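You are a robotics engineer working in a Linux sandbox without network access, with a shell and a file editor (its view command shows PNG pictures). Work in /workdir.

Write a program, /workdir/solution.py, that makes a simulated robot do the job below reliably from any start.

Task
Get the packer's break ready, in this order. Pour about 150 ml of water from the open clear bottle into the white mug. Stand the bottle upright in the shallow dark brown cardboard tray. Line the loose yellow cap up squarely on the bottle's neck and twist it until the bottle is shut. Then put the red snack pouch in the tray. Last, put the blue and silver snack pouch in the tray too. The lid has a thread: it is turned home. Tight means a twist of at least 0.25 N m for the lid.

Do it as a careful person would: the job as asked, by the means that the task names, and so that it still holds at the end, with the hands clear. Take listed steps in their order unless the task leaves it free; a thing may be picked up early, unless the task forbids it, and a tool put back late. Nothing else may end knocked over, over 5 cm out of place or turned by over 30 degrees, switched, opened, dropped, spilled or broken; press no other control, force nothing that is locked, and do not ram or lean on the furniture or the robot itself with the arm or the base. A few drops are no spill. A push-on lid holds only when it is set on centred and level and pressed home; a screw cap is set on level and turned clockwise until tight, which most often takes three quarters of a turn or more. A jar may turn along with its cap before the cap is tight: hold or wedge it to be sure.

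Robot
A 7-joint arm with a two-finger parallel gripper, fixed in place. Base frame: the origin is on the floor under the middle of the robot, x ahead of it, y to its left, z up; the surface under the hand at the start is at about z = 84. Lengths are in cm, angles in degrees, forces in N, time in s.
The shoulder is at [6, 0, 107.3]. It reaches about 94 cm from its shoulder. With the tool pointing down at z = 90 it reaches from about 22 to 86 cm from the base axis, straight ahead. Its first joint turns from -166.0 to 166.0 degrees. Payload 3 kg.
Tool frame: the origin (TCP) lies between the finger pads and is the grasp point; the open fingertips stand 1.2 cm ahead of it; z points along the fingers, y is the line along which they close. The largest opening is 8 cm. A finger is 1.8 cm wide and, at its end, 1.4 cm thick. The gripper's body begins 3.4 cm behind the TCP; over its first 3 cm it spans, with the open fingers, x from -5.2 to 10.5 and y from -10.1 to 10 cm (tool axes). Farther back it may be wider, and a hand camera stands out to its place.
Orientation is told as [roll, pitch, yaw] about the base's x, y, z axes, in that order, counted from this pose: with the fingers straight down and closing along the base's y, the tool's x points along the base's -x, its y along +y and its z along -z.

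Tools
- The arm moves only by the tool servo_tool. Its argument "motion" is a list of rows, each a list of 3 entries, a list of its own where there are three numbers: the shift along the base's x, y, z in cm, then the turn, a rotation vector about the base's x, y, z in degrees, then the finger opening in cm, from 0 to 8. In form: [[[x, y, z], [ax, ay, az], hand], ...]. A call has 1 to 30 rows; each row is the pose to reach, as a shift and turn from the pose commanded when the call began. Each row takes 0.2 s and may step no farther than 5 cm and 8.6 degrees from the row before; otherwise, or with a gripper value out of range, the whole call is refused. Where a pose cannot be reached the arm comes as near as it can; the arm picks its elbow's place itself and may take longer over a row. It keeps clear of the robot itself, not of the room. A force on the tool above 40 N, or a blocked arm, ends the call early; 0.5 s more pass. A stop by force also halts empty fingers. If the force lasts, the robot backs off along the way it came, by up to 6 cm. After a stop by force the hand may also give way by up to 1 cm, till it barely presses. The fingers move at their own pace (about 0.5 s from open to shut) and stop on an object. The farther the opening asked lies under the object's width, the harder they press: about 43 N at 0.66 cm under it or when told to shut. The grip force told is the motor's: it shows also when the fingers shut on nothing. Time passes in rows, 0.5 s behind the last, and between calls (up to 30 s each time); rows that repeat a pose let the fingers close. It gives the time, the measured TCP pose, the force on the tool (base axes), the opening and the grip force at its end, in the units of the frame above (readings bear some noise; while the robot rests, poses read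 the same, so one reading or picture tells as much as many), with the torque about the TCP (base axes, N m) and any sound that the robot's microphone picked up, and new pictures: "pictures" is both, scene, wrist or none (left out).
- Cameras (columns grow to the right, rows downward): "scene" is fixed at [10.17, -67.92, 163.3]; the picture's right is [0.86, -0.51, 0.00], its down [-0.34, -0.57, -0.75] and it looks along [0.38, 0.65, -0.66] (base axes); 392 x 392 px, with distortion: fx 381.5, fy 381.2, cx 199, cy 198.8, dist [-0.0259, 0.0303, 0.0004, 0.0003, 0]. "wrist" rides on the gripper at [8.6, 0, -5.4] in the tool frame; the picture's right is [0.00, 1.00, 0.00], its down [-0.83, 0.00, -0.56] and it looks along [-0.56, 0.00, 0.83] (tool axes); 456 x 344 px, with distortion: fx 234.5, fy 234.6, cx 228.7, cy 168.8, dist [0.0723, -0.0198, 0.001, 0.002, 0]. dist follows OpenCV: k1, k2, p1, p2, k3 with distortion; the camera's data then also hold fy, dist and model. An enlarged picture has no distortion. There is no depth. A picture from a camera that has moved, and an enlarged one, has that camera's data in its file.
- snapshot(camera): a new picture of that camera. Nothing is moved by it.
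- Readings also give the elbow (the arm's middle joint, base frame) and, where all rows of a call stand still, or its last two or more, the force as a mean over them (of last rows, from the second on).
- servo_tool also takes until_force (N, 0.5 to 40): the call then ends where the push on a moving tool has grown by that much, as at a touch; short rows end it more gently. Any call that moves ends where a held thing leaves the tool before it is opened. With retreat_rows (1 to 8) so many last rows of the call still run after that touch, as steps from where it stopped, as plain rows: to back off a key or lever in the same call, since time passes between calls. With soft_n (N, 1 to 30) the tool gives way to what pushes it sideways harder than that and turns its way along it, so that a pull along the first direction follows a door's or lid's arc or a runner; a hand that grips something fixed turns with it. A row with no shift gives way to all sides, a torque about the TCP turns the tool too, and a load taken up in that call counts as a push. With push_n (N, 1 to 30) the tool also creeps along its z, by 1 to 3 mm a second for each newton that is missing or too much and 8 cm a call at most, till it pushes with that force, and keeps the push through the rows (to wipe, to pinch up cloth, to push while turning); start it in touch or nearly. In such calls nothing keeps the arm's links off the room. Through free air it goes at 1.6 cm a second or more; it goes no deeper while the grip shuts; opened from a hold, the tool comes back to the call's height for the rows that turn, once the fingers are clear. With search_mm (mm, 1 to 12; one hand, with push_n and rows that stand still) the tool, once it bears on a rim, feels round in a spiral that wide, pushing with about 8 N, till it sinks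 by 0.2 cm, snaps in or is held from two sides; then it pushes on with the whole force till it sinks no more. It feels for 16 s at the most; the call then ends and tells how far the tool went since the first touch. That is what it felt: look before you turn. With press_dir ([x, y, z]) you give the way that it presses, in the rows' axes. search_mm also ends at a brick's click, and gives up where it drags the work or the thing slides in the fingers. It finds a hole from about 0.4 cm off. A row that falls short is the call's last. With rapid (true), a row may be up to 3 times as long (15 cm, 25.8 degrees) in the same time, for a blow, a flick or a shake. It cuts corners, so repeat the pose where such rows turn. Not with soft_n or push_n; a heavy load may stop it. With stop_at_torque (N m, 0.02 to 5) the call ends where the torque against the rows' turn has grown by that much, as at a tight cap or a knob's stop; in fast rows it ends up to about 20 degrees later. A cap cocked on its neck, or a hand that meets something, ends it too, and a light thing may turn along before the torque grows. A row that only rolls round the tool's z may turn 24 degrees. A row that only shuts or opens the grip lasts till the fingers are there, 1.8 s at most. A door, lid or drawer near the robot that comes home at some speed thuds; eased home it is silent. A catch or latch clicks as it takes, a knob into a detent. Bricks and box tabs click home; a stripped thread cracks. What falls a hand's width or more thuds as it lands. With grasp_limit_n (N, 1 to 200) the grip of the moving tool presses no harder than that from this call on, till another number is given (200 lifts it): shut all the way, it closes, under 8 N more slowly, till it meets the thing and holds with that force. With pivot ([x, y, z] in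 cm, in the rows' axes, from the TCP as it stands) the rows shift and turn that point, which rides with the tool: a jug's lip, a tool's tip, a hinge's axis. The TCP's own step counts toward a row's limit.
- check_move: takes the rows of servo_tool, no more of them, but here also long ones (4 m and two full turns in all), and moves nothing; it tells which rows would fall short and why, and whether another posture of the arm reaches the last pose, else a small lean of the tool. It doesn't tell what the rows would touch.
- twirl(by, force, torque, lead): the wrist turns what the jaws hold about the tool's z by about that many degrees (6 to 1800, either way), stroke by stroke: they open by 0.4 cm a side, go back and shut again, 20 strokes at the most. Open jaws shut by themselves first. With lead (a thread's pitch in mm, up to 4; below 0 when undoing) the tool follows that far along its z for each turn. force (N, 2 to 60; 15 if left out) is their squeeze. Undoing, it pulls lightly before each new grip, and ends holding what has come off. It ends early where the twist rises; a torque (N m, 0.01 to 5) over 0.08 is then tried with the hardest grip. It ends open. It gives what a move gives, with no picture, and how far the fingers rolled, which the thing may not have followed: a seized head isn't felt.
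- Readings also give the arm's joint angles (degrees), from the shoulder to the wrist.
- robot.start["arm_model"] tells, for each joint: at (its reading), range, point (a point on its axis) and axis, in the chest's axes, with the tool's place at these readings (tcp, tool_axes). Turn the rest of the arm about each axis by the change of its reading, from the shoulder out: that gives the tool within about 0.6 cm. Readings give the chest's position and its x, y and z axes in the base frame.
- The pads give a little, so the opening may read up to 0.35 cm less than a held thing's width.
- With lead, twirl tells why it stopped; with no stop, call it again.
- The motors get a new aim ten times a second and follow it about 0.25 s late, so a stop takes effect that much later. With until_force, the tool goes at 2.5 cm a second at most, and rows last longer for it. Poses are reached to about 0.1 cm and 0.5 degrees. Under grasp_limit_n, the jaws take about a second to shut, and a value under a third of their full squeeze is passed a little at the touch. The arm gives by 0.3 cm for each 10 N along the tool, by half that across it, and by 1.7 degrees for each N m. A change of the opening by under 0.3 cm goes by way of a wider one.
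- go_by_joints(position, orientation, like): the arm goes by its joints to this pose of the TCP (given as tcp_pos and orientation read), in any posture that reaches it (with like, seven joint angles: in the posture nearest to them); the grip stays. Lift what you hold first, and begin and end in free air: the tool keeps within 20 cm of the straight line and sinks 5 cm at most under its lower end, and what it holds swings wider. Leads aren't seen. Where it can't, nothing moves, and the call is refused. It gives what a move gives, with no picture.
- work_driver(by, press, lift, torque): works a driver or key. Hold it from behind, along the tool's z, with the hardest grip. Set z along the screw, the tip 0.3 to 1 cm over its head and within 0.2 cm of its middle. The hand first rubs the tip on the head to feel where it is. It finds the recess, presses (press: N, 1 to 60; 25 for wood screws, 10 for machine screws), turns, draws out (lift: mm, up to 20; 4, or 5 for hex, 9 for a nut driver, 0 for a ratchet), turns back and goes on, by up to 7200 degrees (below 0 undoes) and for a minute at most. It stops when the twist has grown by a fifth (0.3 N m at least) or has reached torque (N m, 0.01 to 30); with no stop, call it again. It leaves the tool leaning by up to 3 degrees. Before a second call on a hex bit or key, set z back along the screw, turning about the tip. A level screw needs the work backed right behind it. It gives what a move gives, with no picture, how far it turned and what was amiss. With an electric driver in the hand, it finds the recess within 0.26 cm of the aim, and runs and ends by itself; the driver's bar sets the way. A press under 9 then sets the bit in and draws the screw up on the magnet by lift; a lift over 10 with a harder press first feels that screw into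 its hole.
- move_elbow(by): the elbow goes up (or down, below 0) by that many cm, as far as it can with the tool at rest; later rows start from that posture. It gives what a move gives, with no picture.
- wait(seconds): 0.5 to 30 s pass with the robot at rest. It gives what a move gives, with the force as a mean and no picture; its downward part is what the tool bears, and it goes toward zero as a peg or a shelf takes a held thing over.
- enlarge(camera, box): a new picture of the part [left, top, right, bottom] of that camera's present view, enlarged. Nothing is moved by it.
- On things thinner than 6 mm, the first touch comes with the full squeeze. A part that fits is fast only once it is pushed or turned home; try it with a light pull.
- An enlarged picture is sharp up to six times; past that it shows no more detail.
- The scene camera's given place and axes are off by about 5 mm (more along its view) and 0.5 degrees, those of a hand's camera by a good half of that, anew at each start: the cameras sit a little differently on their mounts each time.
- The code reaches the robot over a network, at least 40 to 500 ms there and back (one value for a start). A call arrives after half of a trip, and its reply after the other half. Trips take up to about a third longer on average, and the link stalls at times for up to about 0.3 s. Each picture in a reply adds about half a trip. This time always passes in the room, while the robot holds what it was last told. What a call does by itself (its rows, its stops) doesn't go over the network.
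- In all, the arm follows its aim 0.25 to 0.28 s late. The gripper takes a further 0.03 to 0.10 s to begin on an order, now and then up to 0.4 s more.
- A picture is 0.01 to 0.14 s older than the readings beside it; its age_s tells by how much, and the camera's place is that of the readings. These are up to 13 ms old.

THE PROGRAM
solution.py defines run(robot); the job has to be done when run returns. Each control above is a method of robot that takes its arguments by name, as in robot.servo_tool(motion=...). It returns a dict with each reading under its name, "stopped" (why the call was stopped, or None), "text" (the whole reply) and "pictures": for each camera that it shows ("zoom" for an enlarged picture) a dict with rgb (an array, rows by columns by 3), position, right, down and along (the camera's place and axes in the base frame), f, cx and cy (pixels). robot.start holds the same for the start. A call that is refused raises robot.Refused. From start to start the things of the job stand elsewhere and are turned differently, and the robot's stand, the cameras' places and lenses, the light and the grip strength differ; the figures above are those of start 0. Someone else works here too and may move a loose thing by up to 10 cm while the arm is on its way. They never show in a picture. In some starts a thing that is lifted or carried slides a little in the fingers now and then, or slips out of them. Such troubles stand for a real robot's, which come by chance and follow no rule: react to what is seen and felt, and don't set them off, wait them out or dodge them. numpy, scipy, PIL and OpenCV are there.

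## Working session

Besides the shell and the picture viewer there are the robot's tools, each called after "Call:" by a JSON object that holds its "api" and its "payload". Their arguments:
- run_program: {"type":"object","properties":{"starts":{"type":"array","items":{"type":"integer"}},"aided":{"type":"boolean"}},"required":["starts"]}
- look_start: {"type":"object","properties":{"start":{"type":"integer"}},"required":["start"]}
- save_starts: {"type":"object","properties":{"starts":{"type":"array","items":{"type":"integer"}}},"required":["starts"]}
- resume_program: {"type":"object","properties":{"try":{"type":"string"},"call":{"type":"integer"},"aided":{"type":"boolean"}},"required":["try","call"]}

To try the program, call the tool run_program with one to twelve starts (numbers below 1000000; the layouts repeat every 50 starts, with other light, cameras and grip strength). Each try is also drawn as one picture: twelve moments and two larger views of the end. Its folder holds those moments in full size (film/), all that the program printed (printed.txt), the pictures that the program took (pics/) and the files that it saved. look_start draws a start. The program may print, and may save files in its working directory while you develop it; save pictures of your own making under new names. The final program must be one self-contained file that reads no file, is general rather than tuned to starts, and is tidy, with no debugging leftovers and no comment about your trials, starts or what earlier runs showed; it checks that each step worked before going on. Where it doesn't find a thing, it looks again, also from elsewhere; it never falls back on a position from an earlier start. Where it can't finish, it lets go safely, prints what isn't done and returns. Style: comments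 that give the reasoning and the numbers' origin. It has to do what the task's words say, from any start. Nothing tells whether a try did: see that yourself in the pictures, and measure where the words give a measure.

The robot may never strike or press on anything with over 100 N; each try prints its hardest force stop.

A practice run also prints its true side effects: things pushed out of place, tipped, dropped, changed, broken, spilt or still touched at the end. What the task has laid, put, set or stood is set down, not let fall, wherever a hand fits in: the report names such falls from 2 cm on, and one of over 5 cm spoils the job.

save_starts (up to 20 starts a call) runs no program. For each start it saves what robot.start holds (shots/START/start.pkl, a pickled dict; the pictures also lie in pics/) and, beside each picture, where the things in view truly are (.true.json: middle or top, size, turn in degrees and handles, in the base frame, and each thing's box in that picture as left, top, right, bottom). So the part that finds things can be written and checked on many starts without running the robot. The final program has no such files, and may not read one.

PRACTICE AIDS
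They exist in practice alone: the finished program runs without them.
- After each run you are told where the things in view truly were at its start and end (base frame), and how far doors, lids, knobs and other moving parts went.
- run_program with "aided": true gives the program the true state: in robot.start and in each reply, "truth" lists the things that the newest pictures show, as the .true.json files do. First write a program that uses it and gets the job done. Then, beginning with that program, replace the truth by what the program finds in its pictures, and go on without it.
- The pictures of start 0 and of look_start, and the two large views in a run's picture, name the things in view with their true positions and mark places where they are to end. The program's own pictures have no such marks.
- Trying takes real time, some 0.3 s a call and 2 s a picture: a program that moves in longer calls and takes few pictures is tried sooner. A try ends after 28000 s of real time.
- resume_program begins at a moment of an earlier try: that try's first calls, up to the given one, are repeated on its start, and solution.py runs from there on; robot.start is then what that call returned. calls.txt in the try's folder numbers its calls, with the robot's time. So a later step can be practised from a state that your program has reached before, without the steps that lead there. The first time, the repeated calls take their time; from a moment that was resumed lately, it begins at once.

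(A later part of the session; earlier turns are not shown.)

Call:
{"api": "run_program", "payload": {"starts": [115,135,303,306,312,316,320,338], "aided": true}}

```text
start 115: the program ran to its end; ended at 780 s after 343 calls; force stops 0; side effects: none; picture: runs/036_start115/film.png
truly, at the start (base frame, cm): water bottle middle [40.9, 40.0, 94.6], turned 93.0 degrees; mug middle [37.1, 24.5, 88.7], turned -67.0 degrees; card tray inside top [76.3, 50.4, 84.4], turned 13.0 degrees; snack pouch middle [61.9, 71.4, 91.1], turned -167.0 degrees; card tray middle [76.3, 50.4, 86.7], turned 13.0 degrees; snack pouch middle [45.4, 30.7, 89.5], turned 49.0 degrees
truly, at the end (base frame, cm): water bottle middle [79.4, 48.7, 95.0], turned 114.0 degrees; mug middle [37.1, 24.5, 88.7], turned -66.0 degrees; card tray inside top [76.1, 50.5, 84.4], turned 13.0 degrees; snack pouch middle [69.8, 52.0, 91.4], turned 174.0 degrees; card tray middle [76.1, 50.5, 86.7], turned 13.0 degrees; snack pouch middle [70.8, 46.1, 89.9], turned -13.0 degrees; small carton left flap middle [73.4, 24.9, 99.0], turned to 108.0 degrees (shut 0.0, open 110.0); lid middle [79.4, 48.7, 105.4], turned -160.0 degrees; small carton back flap middle [84.6, 23.1, 99.5], turned to 102.0 degrees (shut 0.0, open 110.0); small carton front flap middle [75.1, 13.6, 99.5], turned to 104.0 degrees (shut 0.0, open 110.0); small carton middle [79.9, 18.4, 90.2], turned -45.0 degrees; small carton right flap middle [86.1, 12.2, 99.1], turned to 98.0 degrees (shut 0.0, open 110.0); ctrl key middle [96.9, 47.1, 85.7], slid to -0.0 (shut 0.0, open 0.3); alt key middle [98.9, 45.1, 85.7], slid to -0.0 (shut 0.0, open 0.3); shift key middle [98.7, 47.9, 85.7], slid to -0.0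 (shut 0.0, open 0.3); caps key middle [99.7, 49.6, 85.7], slid to -0.0 (shut 0.0, open 0.3)
truly, parts that move: small carton front flap turns from 0 (shut) to 110 (open) degrees: 104 at the start, 104 to 104 on the way, 104 at the end; small carton left flap turns from 0 (shut) to 110 (open) degrees: 108 at the start, 108 to 108 on the way, 108 at the end; small carton back flap turns from 0 (shut) to 110 (open) degrees: 102 at the start, 102 to 102 on the way, 102 at the end; ochre carton right flap turns from 0 (shut) to 150 (open) degrees: 217.2 at the start, 217.2 to 217.2 on the way, 217.2 at the end; wide carton right flap turns from 0 (shut) to 150 (open) degrees: 226.2 at the start, 226.2 to 226.2 on the way, 226.2 at the end; huge carton right flap turns from 0 (shut) to 150 (open) degrees: 241 at the start, 241 to 241 on the way, 241 at the end; large carton right flap turns from 0 (shut) to 150 (open) degrees: 214.3 at the start, 214.3 to 214.3 on the way, 214.3 at the end; tall carton right flap turns from 0 (shut) to 150 (open) degrees: 213.3 at the start, 213.3 to 213.3 on the way, 213.3 at the end
Trouble: the bottle has slid in the fingers
The break is ready.

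start 135: the program ran to its end; ended at 1519 s after 710 calls; force stops 0; side effects: none; picture: runs/036_start135/film.png
truly, at the start (base frame, cm): water bottle middle [18.0, 36.8, 94.6], turned -29.0 degrees; mug middle [26.4, 45.4, 88.7], turned 54.0 degrees; card tray inside top [59.4, 61.7, 84.4], turned 54.0 degrees; snack pouch middle [38.9, 73.5, 91.1], turned 9.0 degrees; card tray middle [59.4, 61.7, 86.7], turned 54.0 degrees; snack pouch middle [37.3, 22.0, 89.5], turned -65.0 degrees; small carton left flap middle [52.2, 32.0, 99.0], turned to 108.0 degrees (shut 0.0, open 110.0); small carton front flap middle [53.9, 20.6, 99.5], turned to 104.0 degrees (shut 0.0, open 110.0); lid middle [1.4, 50.9, 84.6], turned -45.0 degrees; small carton back flap middle [63.4, 30.2, 99.5], turned to 102.0 degrees (shut 0.0, open 110.0)
truly, at the end (base frame, cm): water bottle middle [59.7, 58.1, 95.0], turned 32.0 degrees; mug middle [26.4, 45.4, 88.7], turned 54.0 degrees; card tray inside top [59.6, 61.9, 84.4], turned 53.0 degrees; snack pouch middle [62.5, 68.1, 91.4], turned -67.0 degrees; card tray middle [59.6, 61.9, 86.7], turned 53.0 degrees; snack pouch middle [28.4, 69.6, 89.5], turned 67.0 degrees; lid middle [59.7, 58.1, 105.4], turned -135.0 degrees; small carton left flap middle [52.2, 32.0, 99.0], turned to 108.0 degrees (shut 0.0, open 110.0); labelled parcel middle [68.6, 94.6, 135.1], turned -45.0 degrees; wide carton right flap middle [10.5, 99.1, 104.0], turned to 226.2 degrees (shut 0.0, open 150.0)
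truly, parts that move: small carton left flap turns from 0 (shut) to 110 (open) degrees: 108 at the start, 108 to 108 on the way, 108 at the end; small carton front flap turns from 0 (shut) to 110 (open) degrees: 104 at the start, 104 to 104 on the way, 104 at the end; small carton back flap turns from 0 (shut) to 110 (open) degrees: 102 at the start, 102 to 102 on the way, 102 at the end; small carton right flap turns from 0 (shut) to 110 (open) degrees: 98 at the start, 98 to 98 on the way, 98 at the end; huge carton right flap turns from 0 (shut) to 150 (open) degrees: 241 at the start, 241 to 241 on the way, 241 at the end; wide carton right flap turns from 0 (shut) to 150 (open) degrees: 226.2 at the start, 226.2 to 226.2 on the way, 226.2 at the end; ochre carton right flap turns from 0 (shut) to 150 (open) degrees: 217.2 at the start, 217.2 to 217.2 on the way, 217.2 at the end; large carton right flap turns from 0 (shut) to 150 (open) degrees: 214.3 at the start, 214.3 to 214.3 on the way, 214.3 at the end
Trouble: the red is not in the fingers
Trouble: the hand met something short of the red
Trouble: no clear way to the red
Trouble: no clear way to the blue
Trouble: no spot in the tray can be reached
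Trouble: the blue is not in the fingers
Trouble: no spot in the tray can be reached
Trouble: no spot in the tray can be reached
Not done: putting the blue pouch in the tray

start 303: the program ran to its end; ended at 661 s after 302 calls; force stops 0; side effects: none; picture: runs/036_start303/film.png
truly, at the start (base frame, cm): water bottle middle [47.3, 7.5, 94.6], turned 40.0 degrees; mug middle [54.5, -6.2, 88.7], turned -16.0 degrees; card tray inside top [81.0, 11.4, 84.4], turned 39.0 degrees; snack pouch middle [62.4, 8.6, 91.1], turned 95.0 degrees; card tray middle [81.0, 11.4, 86.7], turned 39.0 degrees; snack pouch middle [34.6, -16.3, 89.5], turned -13.0 degrees; lid middle [42.0, 20.0, 84.6], turned -90.0 degrees; ochre carton right flap middle [81.1, 49.4, 110.3], turned to 217.2 degrees (shut 0.0, open 150.0); large carton right flap middle [81.6, 51.6, 113.9], turned to 214.3 degrees (shut 0.0, open 150.0); tall carton right flap middle [81.5, 54.0, 117.8], turned to 213.3 degrees (shut 0.0, open 150.0)
truly, at the end (base frame, cm): water bottle middle [78.1, 5.0, 95.0], turned -158.0 degrees; mug middle [54.5, -6.2, 88.7], turned -16.0 degrees; card tray inside top [81.1, 11.2, 84.4], turned 39.0 degrees; snack pouch middle [82.7, 16.3, 91.4], turned 44.0 degrees; card tray middle [81.1, 11.2, 86.7], turned 39.0 degrees; snack pouch middle [74.3, 9.3, 89.9], turned -119.0 degrees; lid middle [78.1, 5.0, 105.4], turned 49.0 degrees; huge carton right flap middle [81.2, 46.7, 97.5], turned to 241.0 degrees (shut 0.0, open 150.0); wide carton right flap middle [82.5, 47.7, 104.0], turned to 226.2 degrees (shut 0.0, open 150.0); ochre carton right flap middle [81.1, 49.4, 110.3], turned to 217.2 degrees (shut 0.0, open 150.0); large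 carton right flap middle [81.6, 51.6, 113.9], turned to 214.3 degrees (shut 0.0, open 150.0); tall carton right flap middle [81.5, 54.0, 117.8], turned to 213.3 degrees (shut 0.0, open 150.0)
truly, parts that move: ochre carton right flap turns from 0 (shut) to 150 (open) degrees: 217.2 at the start, 217.2 to 217.2 on the way, 217.2 at the end; large carton right flap turns from 0 (shut) to 150 (open) degrees: 214.3 at the start, 214.3 to 214.3 on the way, 214.3 at the end; tall carton right flap turns from 0 (shut) to 150 (open) degrees: 213.3 at the start, 213.3 to 213.3 on the way, 213.3 at the end; small carton front flap turns from 0 (shut) to 110 (open) degrees: 104 at the start, 104 to 104 on the way, 104 at the end; small carton left flap turns from 0 (shut) to 110 (open) degrees: 108 at the start, 108 to 108 on the way, 108 at the end; tall carton front flap turns from 0 (shut) to 150 (open) degrees: 211.3 at the start, 211.3 to 211.3 on the way, 211.3 at the end; large carton front flap turns from 0 (shut) to 150 (open) degrees: 213.3 at the start, 213.3 to 213.3 on the way, 213.3 at the end; wide carton right flap turns from 0 (shut) to 150 (open) degrees: 226.2 at the start, 226.2 to 226.2 on the way, 226.2 at the end
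The break is ready.

start 306: the program ran to its end; ended at 602 s after 309 calls; force stops 0; side effects: none; picture: runs/036_start306/film.png
truly, at the start (base frame, cm): water bottle middle [33.3, 42.2, 94.6], turned -93.0 degrees; mug middle [54.1, 14.1, 88.7], turned 118.0 degrees; snack pouch middle [73.2, 33.9, 91.1], turned -28.0 degrees; card tray middle [86.4, 7.1, 86.7], turned 100.0 degrees; snack pouch middle [33.1, 14.0, 89.5], turned 128.0 degrees; lid middle [42.0, 40.0, 84.6], turned -90.0 degrees
truly, at the end (base frame, cm): water bottle middle [90.4, 1.3, 95.0], turned -101.0 degrees; mug middle [54.1, 14.1, 88.7], turned 118.0 degrees; snack pouch middle [86.5, 7.8, 91.4], turned -151.0 degrees; card tray middle [86.5, 7.0, 86.7], turned 99.0 degrees; snack pouch middle [82.5, 12.4, 89.9], turned -142.0 degrees; small carton left flap middle [64.5, -9.3, 99.0], turned to 108.0 degrees (shut 0.0, open 110.0); small carton back flap middle [71.2, -18.5, 99.5], turned to 102.0 degrees (shut 0.0, open 110.0); ctrl key middle [96.8, -10.2, 85.7], slid to -0.0 (shut 0.0, open 0.3); shift key middle [98.7, -10.9, 85.7], slid to -0.0 (shut 0.0, open 0.3); small carton front flap middle [57.7, -18.5, 99.5], turned to 104.0 degrees (shut 0.0, open 110.0); small carton middle [64.5, -18.5, 90.2], turned -90.0 degrees; alt key middle [96.8, -13.1, 85.7], slid to -0.0 (shut 0.0, open 0.3); caps key middle [100.6, -10.5, 85.7], slid to -0.0 (shut 0.0, open 0.3); tab key middle [102.5, -10.2, 85.7], slid to -0.0 (shut 0.0, open 0.3); z key middle [98.7, -14.0, 85.7], slid to -0.0 (shut 0.0, open 0.3)
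truly, parts that move: small carton front flap turns from 0 (shut) to 110 (open) degrees: 104 at the start, 104 to 104 on the way, 104 at the end; small carton right flap turns from 0 (shut) to 110 (open) degrees: 98 at the start, 98 to 98 on the way, 98 at the end; small carton left flap turns from 0 (shut) to 110 (open) degrees: 108 at the start, 108 to 108 on the way, 108 at the end; small carton back flap turns from 0 (shut) to 110 (open) degrees: 102 at the start, 102 to 102 on the way, 102 at the end; huge carton right flap turns from 0 (shut) to 150 (open) degrees: 241 at the start, 241 to 241 on the way, 241 at the end; ctrl key slides from 0 (shut) to 3 (open) mm: -0 at the start, -0 to -0 on the way, -0 at the end; alt key slides from 0 (shut) to 3 (open) mm: -0 at the start, -0 to -0 on the way, -0 at the end; shift key slides from 0 (shut) to 3 (open) mm: -0 at the start, -0 to -0 on the way, -0 at the end
The break is ready.

start 312: the program ran to its end; ended at 700 s after 285 calls; force stops 0; side effects: none; picture: runs/036_start312/film.png
truly, at the start (base frame, cm): water bottle middle [31.9, 48.6, 94.6], turned 150.0 degrees; mug middle [57.8, 20.1, 88.7], turned 146.0 degrees; card tray inside top [66.6, 37.5, 84.4], turned 112.0 degrees; snack pouch middle [46.0, 59.4, 91.1], turned 96.0 degrees; card tray middle [66.6, 37.5, 86.7], turned 112.0 degrees; snack pouch middle [39.4, 23.7, 89.5], turned 104.0 degrees; lid middle [22.6, 43.8, 84.6], turned -45.0 degrees
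truly, at the end (base frame, cm): water bottle middle [66.4, 30.4, 95.0], turned 6.0 degrees; mug middle [57.8, 20.1, 88.7], turned 146.0 degrees; card tray inside top [66.6, 37.3, 84.4], turned 111.0 degrees; snack pouch middle [66.5, 37.9, 91.4], turned 16.0 degrees; card tray middle [66.6, 37.3, 86.7], turned 111.0 degrees; snack pouch middle [61.9, 41.7, 89.9], turned -123.0 degrees; lid middle [66.4, 30.4, 105.4], turned 123.0 degrees; small carton left flap middle [73.4, 24.9, 99.0], turned to 108.0 degrees (shut 0.0, open 110.0); small carton back flap middle [84.6, 23.1, 99.5], turned to 102.0 degrees (shut 0.0, open 110.0); small carton front flap middle [75.1, 13.6, 99.5], turned to 104.0 degrees (shut 0.0, open 110.0); small carton middle [79.9, 18.4, 90.2], turned -45.0 degrees
truly, parts that move: small carton front flap turns from 0 (shut) to 110 (open) degrees: 104 at the start, 104 to 104 on the way, 104 at the end; small carton left flap turns from 0 (shut) to 110 (open) degrees: 108 at the start, 108 to 108 on the way, 108 at the end; small carton back flap turns from 0 (shut) to 110 (open) degrees: 102 at the start, 102 to 102 on the way, 102 at the end; small carton right flap turns from 0 (shut) to 110 (open) degrees: 98 at the start, 98 to 98 on the way, 98 at the end; huge carton right flap turns from 0 (shut) to 150 (open) degrees: 241 at the start, 241 to 241 on the way, 241 at the end; ochre carton right flap turns from 0 (shut) to 150 (open) degrees: 217.2 at the start, 217.2 to 217.2 on the way, 217.2 at the end; ctrl key slides from 0 (shut) to 3 (open) mm: -0 at the start, -0 to -0 on the way, -0 at the end; alt key slides from 0 (shut) to 3 (open) mm: -0 at the start, -0 to -0 on the way, -0 at the end
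The break is ready.

start 316: the program ran to its end; ended at 738 s after 370 calls; force stops 0; side effects: none; picture: runs/036_start316/film.png
truly, at the start (base frame, cm): water bottle middle [18.1, 37.5, 94.6], turned 161.0 degrees; mug middle [37.0, 47.9, 88.7], turned -104.0 degrees; card tray inside top [19.2, 82.0, 84.4], turned 3.0 degrees; snack pouch middle [18.3, 58.4, 91.1], turned 43.0 degrees; card tray middle [19.2, 82.0, 86.7], turned 3.0 degrees; snack pouch middle [58.7, 27.8, 89.5], turned 149.0 degrees; lid middle [5.0, 37.0, 84.6], turned 0.0 degrees
truly, at the end (base frame, cm): water bottle middle [26.0, 79.6, 95.0], turned 75.0 degrees; mug middle [36.9, 47.6, 88.7], turned -104.0 degrees; card tray inside top [19.4, 81.9, 84.4], turned 3.0 degrees; snack pouch middle [18.5, 81.9, 91.4], turned 115.0 degrees; card tray middle [19.4, 81.9, 86.7], turned 3.0 degrees; snack pouch middle [13.6, 78.2, 89.9], turned -48.0 degrees; lid middle [26.0, 79.6, 105.4], turned -30.0 degrees; wide carton right flap middle [-22.7, 77.5, 104.0], turned to 226.2 degrees (shut 0.0, open 150.0); ochre carton right flap middle [-24.4, 76.1, 110.3], turned to 217.2 degrees (shut 0.0, open 150.0); large carton right flap middle [-26.6, 76.6, 113.9], turned to 214.3 degrees (shut 0.0, open 150.0); tall carton right flap middle [-29.0, 76.5, 117.8], turned to 213.3 degrees (shut 0.0, open 150.0)
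truly, parts that move: small carton front flap turns from 0 (shut) to 110 (open) degrees: 104 at the start, 104 to 104 on the way, 104 at the end; small carton left flap turns from 0 (shut) to 110 (open) degrees: 108 at the start, 108 to 108 on the way, 108 at the end; small carton back flap turns from 0 (shut) to 110 (open) degrees: 102 at the start, 102 to 102 on the way, 102 at the end; small carton right flap turns from 0 (shut) to 110 (open) degrees: 98 at the start, 98 to 98 on the way, 98 at the end; ctrl key slides from 0 (shut) to 3 (open) mm: -0 at the start, -0 to -0 on the way, -0 at the end; shift key slides from 0 (shut) to 3 (open) mm: -0 at the start, -0 to -0 on the way, -0 at the end; caps key slides from 0 (shut) to 3 (open) mm: -0 at the start, -0 to -0 on the way, -0 at the end; alt key slides from 0 (shut) to 3 (open) mm: -0 at the start, -0 to -0 on the way, -0 at the end
Trouble: the cap is not in the fingers
The break is ready.

start 320: the program ran to its end; ended at 702 s after 346 calls; force stops 0; side effects: none; picture: runs/036_start320/film.png
truly, at the start (base frame, cm): water bottle middle [26.0, 37.6, 94.6], turned 155.0 degrees; mug middle [40.7, 23.6, 88.7], turned 164.0 degrees; card tray inside top [63.0, 64.7, 84.4], turned 175.0 degrees; snack pouch middle [19.9, 65.0, 91.1], turned 52.0 degrees; card tray middle [63.0, 64.7, 86.7], turned 175.0 degrees; snack pouch middle [48.0, 13.6, 89.5], turned -66.0 degrees; lid middle [8.5, 50.9, 84.6], turned -45.0 degrees
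truly, at the end (base frame, cm): water bottle middle [68.7, 61.9, 95.0], turned 159.0 degrees; mug middle [40.7, 23.6, 88.7], turned 164.0 degrees; card tray inside top [62.9, 64.7, 84.4], turned 174.0 degrees; snack pouch middle [61.5, 66.2, 91.4], turned -91.0 degrees; card tray middle [62.9, 64.7, 86.7], turned 174.0 degrees; snack pouch middle [56.9, 61.7, 89.9], turned -37.0 degrees; lid middle [68.7, 61.9, 105.4], turned -155.0 degrees; small carton left flap middle [59.2, 32.0, 99.0], turned to 108.0 degrees (shut 0.0, open 110.0); ctrl key middle [82.7, 54.2, 85.7], slid to -0.0 (shut 0.0, open 0.3); huge carton right flap middle [17.3, 97.5, 97.5], turned to 241.0 degrees (shut 0.0, open 150.0); wide carton right flap middle [17.6, 99.1, 104.0], turned to 226.2 degrees (shut 0.0, open 150.0); small carton back flap middle [70.5, 30.2, 99.5], turned to 102.0 degrees (shut 0.0, open 110.0); shift key middle [84.6, 55.0, 85.7], slid to -0.0 (shut 0.0, open 0.3); caps key middle [85.6, 56.7, 85.7], slid to -0.0 (shut 0.0, open 0.3); alt key middle [84.7, 52.2, 85.7], slid to -0.0 (shut 0.0, open 0.3)
truly, parts that move: small carton front flap turns from 0 (shut) to 110 (open) degrees: 104 at the start, 104 to 104 on the way, 104 at the end; small carton right flap turns from 0 (shut) to 110 (open) degrees: 98 at the start, 98 to 98 on the way, 98 at the end; small carton left flap turns from 0 (shut) to 110 (open) degrees: 108 at the start, 108 to 108 on the way, 108 at the end; small carton back flap turns from 0 (shut) to 110 (open) degrees: 102 at the start, 102 to 102 on the way, 102 at the end; ctrl key slides from 0 (shut) to 3 (open) mm: -0 at the start, -0 to -0 on the way, -0 at the end; alt key slides from 0 (shut) to 3 (open) mm: -0 at the start,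 -0 to -0 on the way, -0 at the end; shift key slides from 0 (shut) to 3 (open) mm: -0 at the start, -0 to -0 on the way, -0 at the end; caps key slides from 0 (shut) to 3 (open) mm: -0 at the start, -0 to -0 on the way, -0 at the end
The break is ready.

start 338: the program ran to its end; ended at 964 s after 507 calls; force stops 0; side effects: none; picture: runs/036_start338/film.png
truly, at the start (base frame, cm): water bottle middle [31.3, 49.9, 94.6], turned -87.0 degrees; mug middle [31.7, 25.3, 88.7], turned -124.0 degrees; card tray inside top [75.3, 45.6, 84.4], turned -164.0 degrees; snack pouch middle [40.8, 65.7, 91.1], turned 70.0 degrees; card tray middle [75.3, 45.6, 86.7], turned -164.0 degrees; snack pouch middle [52.6, 6.5, 89.5], turned 36.0 degrees; lid middle [22.6, 43.8, 84.6], turned -45.0 degrees
truly, at the end (base frame, cm): water bottle middle [81.7, 44.8, 95.0], turned 89.0 degrees; mug middle [31.7, 25.3, 88.7], turned -124.0 degrees; card tray inside top [75.1, 45.4, 84.4], turned -164.0 degrees; snack pouch middle [70.7, 42.2, 91.4], turned 60.0 degrees; card tray middle [75.1, 45.4, 86.7], turned -164.0 degrees; snack pouch middle [52.7, 6.5, 89.5], turned 33.0 degrees; lid middle [81.7, 44.8, 105.4], turned 158.0 degrees; small carton left flap middle [73.4, 24.9, 99.0], turned to 108.0 degrees (shut 0.0, open 110.0); small carton back flap middle [84.6, 23.1, 99.5], turned to 102.0 degrees (shut 0.0, open 110.0)
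truly, parts that move: small carton front flap turns from 0 (shut) to 110 (open) degrees: 104 at the start, 104 to 104 on the way, 104 at the end; small carton right flap turns from 0 (shut) to 110 (open) degrees: 98 at the start, 98 to 98 on the way, 98 at the end; small carton left flap turns from 0 (shut) to 110 (open) degrees: 108 at the start, 108 to 108 on the way, 108 at the end; small carton back flap turns from 0 (shut) to 110 (open) degrees: 102 at the start, 102 to 102 on the way, 102 at the end; huge carton right flap turns from 0 (shut) to 150 (open) degrees: 241 at the start, 241 to 241 on the way, 241 at the end; wide carton right flap turns from 0 (shut) to 150 (open) degrees: 226.2 at the start, 226.2 to 226.2 on the way, 226.2 at the end; ochre carton right flap turns from 0 (shut) to 150 (open) degrees: 217.2 at the start, 217.2 to 217.2 on the way, 217.2 at the end; ctrl key slides from 0 (shut) to 3 (open) mm: -0 at the start, -0 to -0 on the way, -0 at the end
Trouble: no spot in the tray can be reached
Trouble: no spot in the tray can be reached
Trouble: no clear way to a free spot in the tray
Trouble: no spot in the tray can be reached
Trouble: no spot in the tray can be reached
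Not done: putting the blue pouch in the tray
```

```bash
cd /workdir; python3 dev/lg.py 036 | cut -c1-200 | awk '/==/{c=0} {c++} c<22'
```

```text
== 036_start115
 min bot 0.65#14 mug 0.62#26 tra 0.68#64 cap 0.60#48 red 0.56#52 blu 0.64#71 sbot 0.80#17 scap 0.49#53 sred 0.64#59 sblu 0.81#67
 weights [4.13, 3.22, 2.77, 2.67] ml 149 | sq ['27'] | costs 0.1 0.1 0.9 11.7 0.4 2.6 20.7 30.9 25.6 13.5 9.7 | seat tries 1
 rel0 15 [84, 152, 218, 256, 274]
   PRINT Trouble: the bottle has slid in the fingers
   <red 0.59 #62> 685 inspect(red) -> False [ 69.07 51.84 84.4 160.52 0. ] ERR -0.73 -0.16 -13 cpu6
== 036_start135
 min bot 0.43#14 mug 0.56#19 tra 0.67#108 cap 0.58#29 red 0.48#83 blu 0.70#14 sbot 0.82#17 scap 0.56#115 sred 0.35#54 sblu 0.65#137
 weights [4.13, 3.29, 2.74, 2.65] ml 151 | sq ['38'] | costs 2.2 1.0 21.5 0.4 9.6 70.1 115.9 4.7 71.0 8.1 2.7 0.9 100.1 59.0 46.0 1.3 100.1 100.1 33.6 0.5 53.3 53.2 100.1 100.1 | seat tries 1
 rel0 270 [314, 358, 43, 87, 132, 153, 167]
    SOUND 595.80 heard thud
    STOP 595.80 [ 39.58 72.86 105.57] stopped in row 9: the held thing left the tool; the commanded pose is now the measured one
   PRINT Trouble: the red is not in the fingers
   <red 0.74 #62> 634 inspect(red) -> False [43.12 73.23 86.3 77.76 90. ] ERR -6.98 1.23 -178 tilt94 cpu4
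    634 inspect(red) -> True [43.12 73.23 86.3 77.76 90. ] ERR -6.98 1.23 -178 tilt94 cpu9
   <red 0.78 #64> 667 inspect(red) -> True [ 37.99 76.33 86.3 258.37 -90. ] ERR -6.51 1.23 -1 tilt92 cpu4
   <0.86 #70><0.74 #70> 735 still_there(red) -> True [ 37.59 76.79 86.3 256.52 -90. ] ERR -6.91 1.69 -3 tilt92 
   <0.81 #71><0.74 #71> 739 still_there(red) -> True [ 37.29 76.8 86.3 257.12 -90. ] ERR -7.21 1.70 -2 tilt92 
   PRINT Trouble: the hand met something short of the red
   <red 0.79 #77> 767 inspect(red) -> False [ 37.9 76.42 86.3 258.09 -90. ] ERR -6.60 1.32 -1 tilt92 cpu5
   <red 0.70 #79> 806 inspect(red) -> True [25.81 67.89 86.3 81.44 90. ] ERR -6.59 0.69 -178 tilt93 cpu5
    806 go([0]) -> None 
   <0.65 #80><0.62 #80> 843 still_there(red) -> True [25.81 67.89 86.3 81.44 90. ] ERR -6.59 0.69 -178 tilt93 
   <0.56 #81><0.56 #81> 847 still_there(red) -> True [25.47 67.86 86.3 79.47 90. ] ERR -6.93 0.66 179 tilt93 
    885 go([0]) -> None 
   PRINT Trouble: no clear way to the red
    916 go([0]) -> None 
== 036_start303
 min bot 0.60#14 mug 0.50#19 tra 0.68#63 cap 0.72#31 red 0.59#14 blu 0.57#61 sbot 0.70#16 scap 0.53#41 sred 0.39#49 sblu 0.73#58
 weights [4.12, 3.33, 2.84, 2.58] ml 157 | sq ['36'] | costs 0.2 0.8 8.6 8.6 0.5 1.8 14.4 13.2 15.7 12.9 | seat tries 1
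 rel0 255 [319, 26, 95, 135, 152]
== 036_start306
 min bot 0.40#14 mug 0.64#19 tra 0.75#63 cap 0.56#43 red 0.57#52 blu 0.58#61 sbot 0.69#16 scap 0.50#50 sred 0.40#49 sblu 0.80#57
 weights [4.16, 3.29, 2.99, 2.58] ml 161 | sq ['37'] | costs 0.1 0.8 9.7 0.4 3.4 10.5 7.1 9.3 6.9 | seat tries 4
 rel0 327 [11, 55, 98, 143, 186, 210, 224]
== 036_start312
 min bot 0.65#14 mug 0.73#19 tra 0.69#22 cap 0.67#29 red 0.63#14 blu 0.54#58 sbot 0.42#16 scap 0.59#36 sred 0.67#46 sblu 0.81#54
 weights [4.13, 3.25, 2.73, 2.68] ml 148 | sq ['21'] | costs 0.6 1.5 7.4 0.4 0.8 10.9 10.2 8.3 6.7 | seat tries 4
 rel0 345 [79, 178, 228, 243]
    blue [ 39.57 23.13 84. 115.42 0. ] ERR 0.17 -0.57 11 cpu42
   <blu 0.77 #53> 627 inspect(blue) -> True [39.33 23.71 84. 96.87 0. ] ERR -0.07 0.01 -7 cpu5
== 036_start316
 min bot 0.65#14 mug 0.66#19 tra 0.69#79 cap 0.00#38 red 0.56#14 blu 0.64#77 sbot 0.66#16 scap 0.53#54 sred 0.40#65 sblu 0.83#73
 weights [4.09, 3.19, 2.77, 2.55] ml 157 | sq ['36'] | costs 0.3 1.7 8.7 0.8 24.1 2.0 13.3 12.9 8.9 6.8 | seat tries 2
 rel0 141 [211, 272, 338, 16, 85, 105]
   ~ SOUND 345.00 heard thud
   PRINT Trouble: the cap is not in the fingers
    389 inspect(cap) -> True [47.02 59.05 84. 0. 0. ] ERR 0.32 -0.15 0 
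== 036_start320
 min bot 0.66#14 mug 0.62#19 tra 0.69#69 cap 0.65#51 red 0.55#58 blu 0.62#67 sbot 0.69#16 scap 0.59#49 sred 0.41#55 sblu 0.90#63
 weights [4.11, 3.22, 2.76, 2.62] ml 152 | sq ['43'] | costs 0.3 1.1 11.8 0.6 3.1 15.5 16.6 13.2 48.6 38.4 | seat tries 1
 rel0 56 [97, 138, 182, 226, 271, 296, 310, 315]
   <red 0.55 #58> 610 inspect(red) -> True [ 61.25 66.13 84.4 263.77 0. ] ERR -0.25 -0.07 -5 cpu6
    631 go([0]) -> None 
== 036_start338
 min bot 0.70#14 mug 0.66#19 tra 0.61#111 cap 0.58#92 red 0.61#14 blu 0.70#14 sbot 0.83#17 scap 0.56#64 sred 0.31#52 sblu 0.84#95
 weights [4.18, 3.3, 2.68] ml 153 | sq ['24'] | costs 0.1 0.8 11.6 0.4 1.8 13.0 17.5 17.2 14.4 100.1 100.1 45.8 89.6 0.1 100.2 100.2 | seat tries 1
 rel0 33 [101, 170, 239, 276, 291]
   <0.31 #52> 501 still_there(red) -> False [40.79 65.67 84. 71.02 0. ] ERR -0.01 -0.03 1 
   <red 0.67 #59> 563 inspect(red) -> True [70.38 42.19 84.4 61.16 0. ] ERR -0.32 -0.01 1 cpu5
   PRINT Trouble: no spot in the tray can be reached
   PRINT Trouble: no spot in the tray can be reached
    795 go([0]) -> None 
   PRINT Trouble: no clear way to a free spot in the tray
   PRINT Trouble: no spot in the tray can be reached
   PRINT Trouble: no spot in the tray can be reached
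   PRINT Not done: putting the blue pouch in the tray
```

```bash
cd /workdir; ls; ls src dev; wc -l src/*
```

```text
dev
pics
runs
shots
solution.py
src
start0
dev:
aid.py
base.py
benchmap.npy
build.py
common.py
cv.pkl
e.py
e1.py
e_flip.py
e_hop.py
e_lean.py
e_pouch.py
e_pouch2.py
e_res.py
e_slip.py
e_slip2.py
e_slip3.py
e_slip4.py
e_survey.py
e_tight.py
e_width.py
exp_wedge.py
grid_scene0.png
grid_scene1.png
grid_wrist0.png
grid_wrist1.png
hook.py
hull.pkl
inj.py
k.py
kin0.py
lay.pkl
layouts.txt
lg.py
lint.py
m1.txt
m2.txt
m3.txt
mklay.py
mkmap.py
mock.py
mont.py
ov.py
pt.out
pt.py
pt2.py
pv.pkl
sh.py
sub.py
t.png
t1.py
t10.py
t11.py
t12.py
t13.py
t14.py
t15.py
t16.py
t17.py
t18.py
t19.py
t2.py
t20.py
t21.py
t22.py
t23.py
t24.py
t25.py
t26.py
t27.py
t28.py
t29.py
t3.py
t30.py
t31.py
t4.py
t5.py
t6.py
t7.py
t8.py
t9.py
t_dr.py
t_ln.py
t_ly.py
t_sp.py
t_up.py
top.py
tp.py
vr.py
vt.py
x.py
xs.py

src:
p0_head.py
p1_see.py
p2_plan.py
p3_ways.py
p4_arm.py
p5_skills.py
p6_job.py
  121 src/p0_head.py
  320 src/p1_see.py
  346 src/p2_plan.py
  267 src/p3_ways.py
   67 src/p4_arm.py
  309 src/p5_skills.py
  327 src/p6_job.py
 1757 total
```

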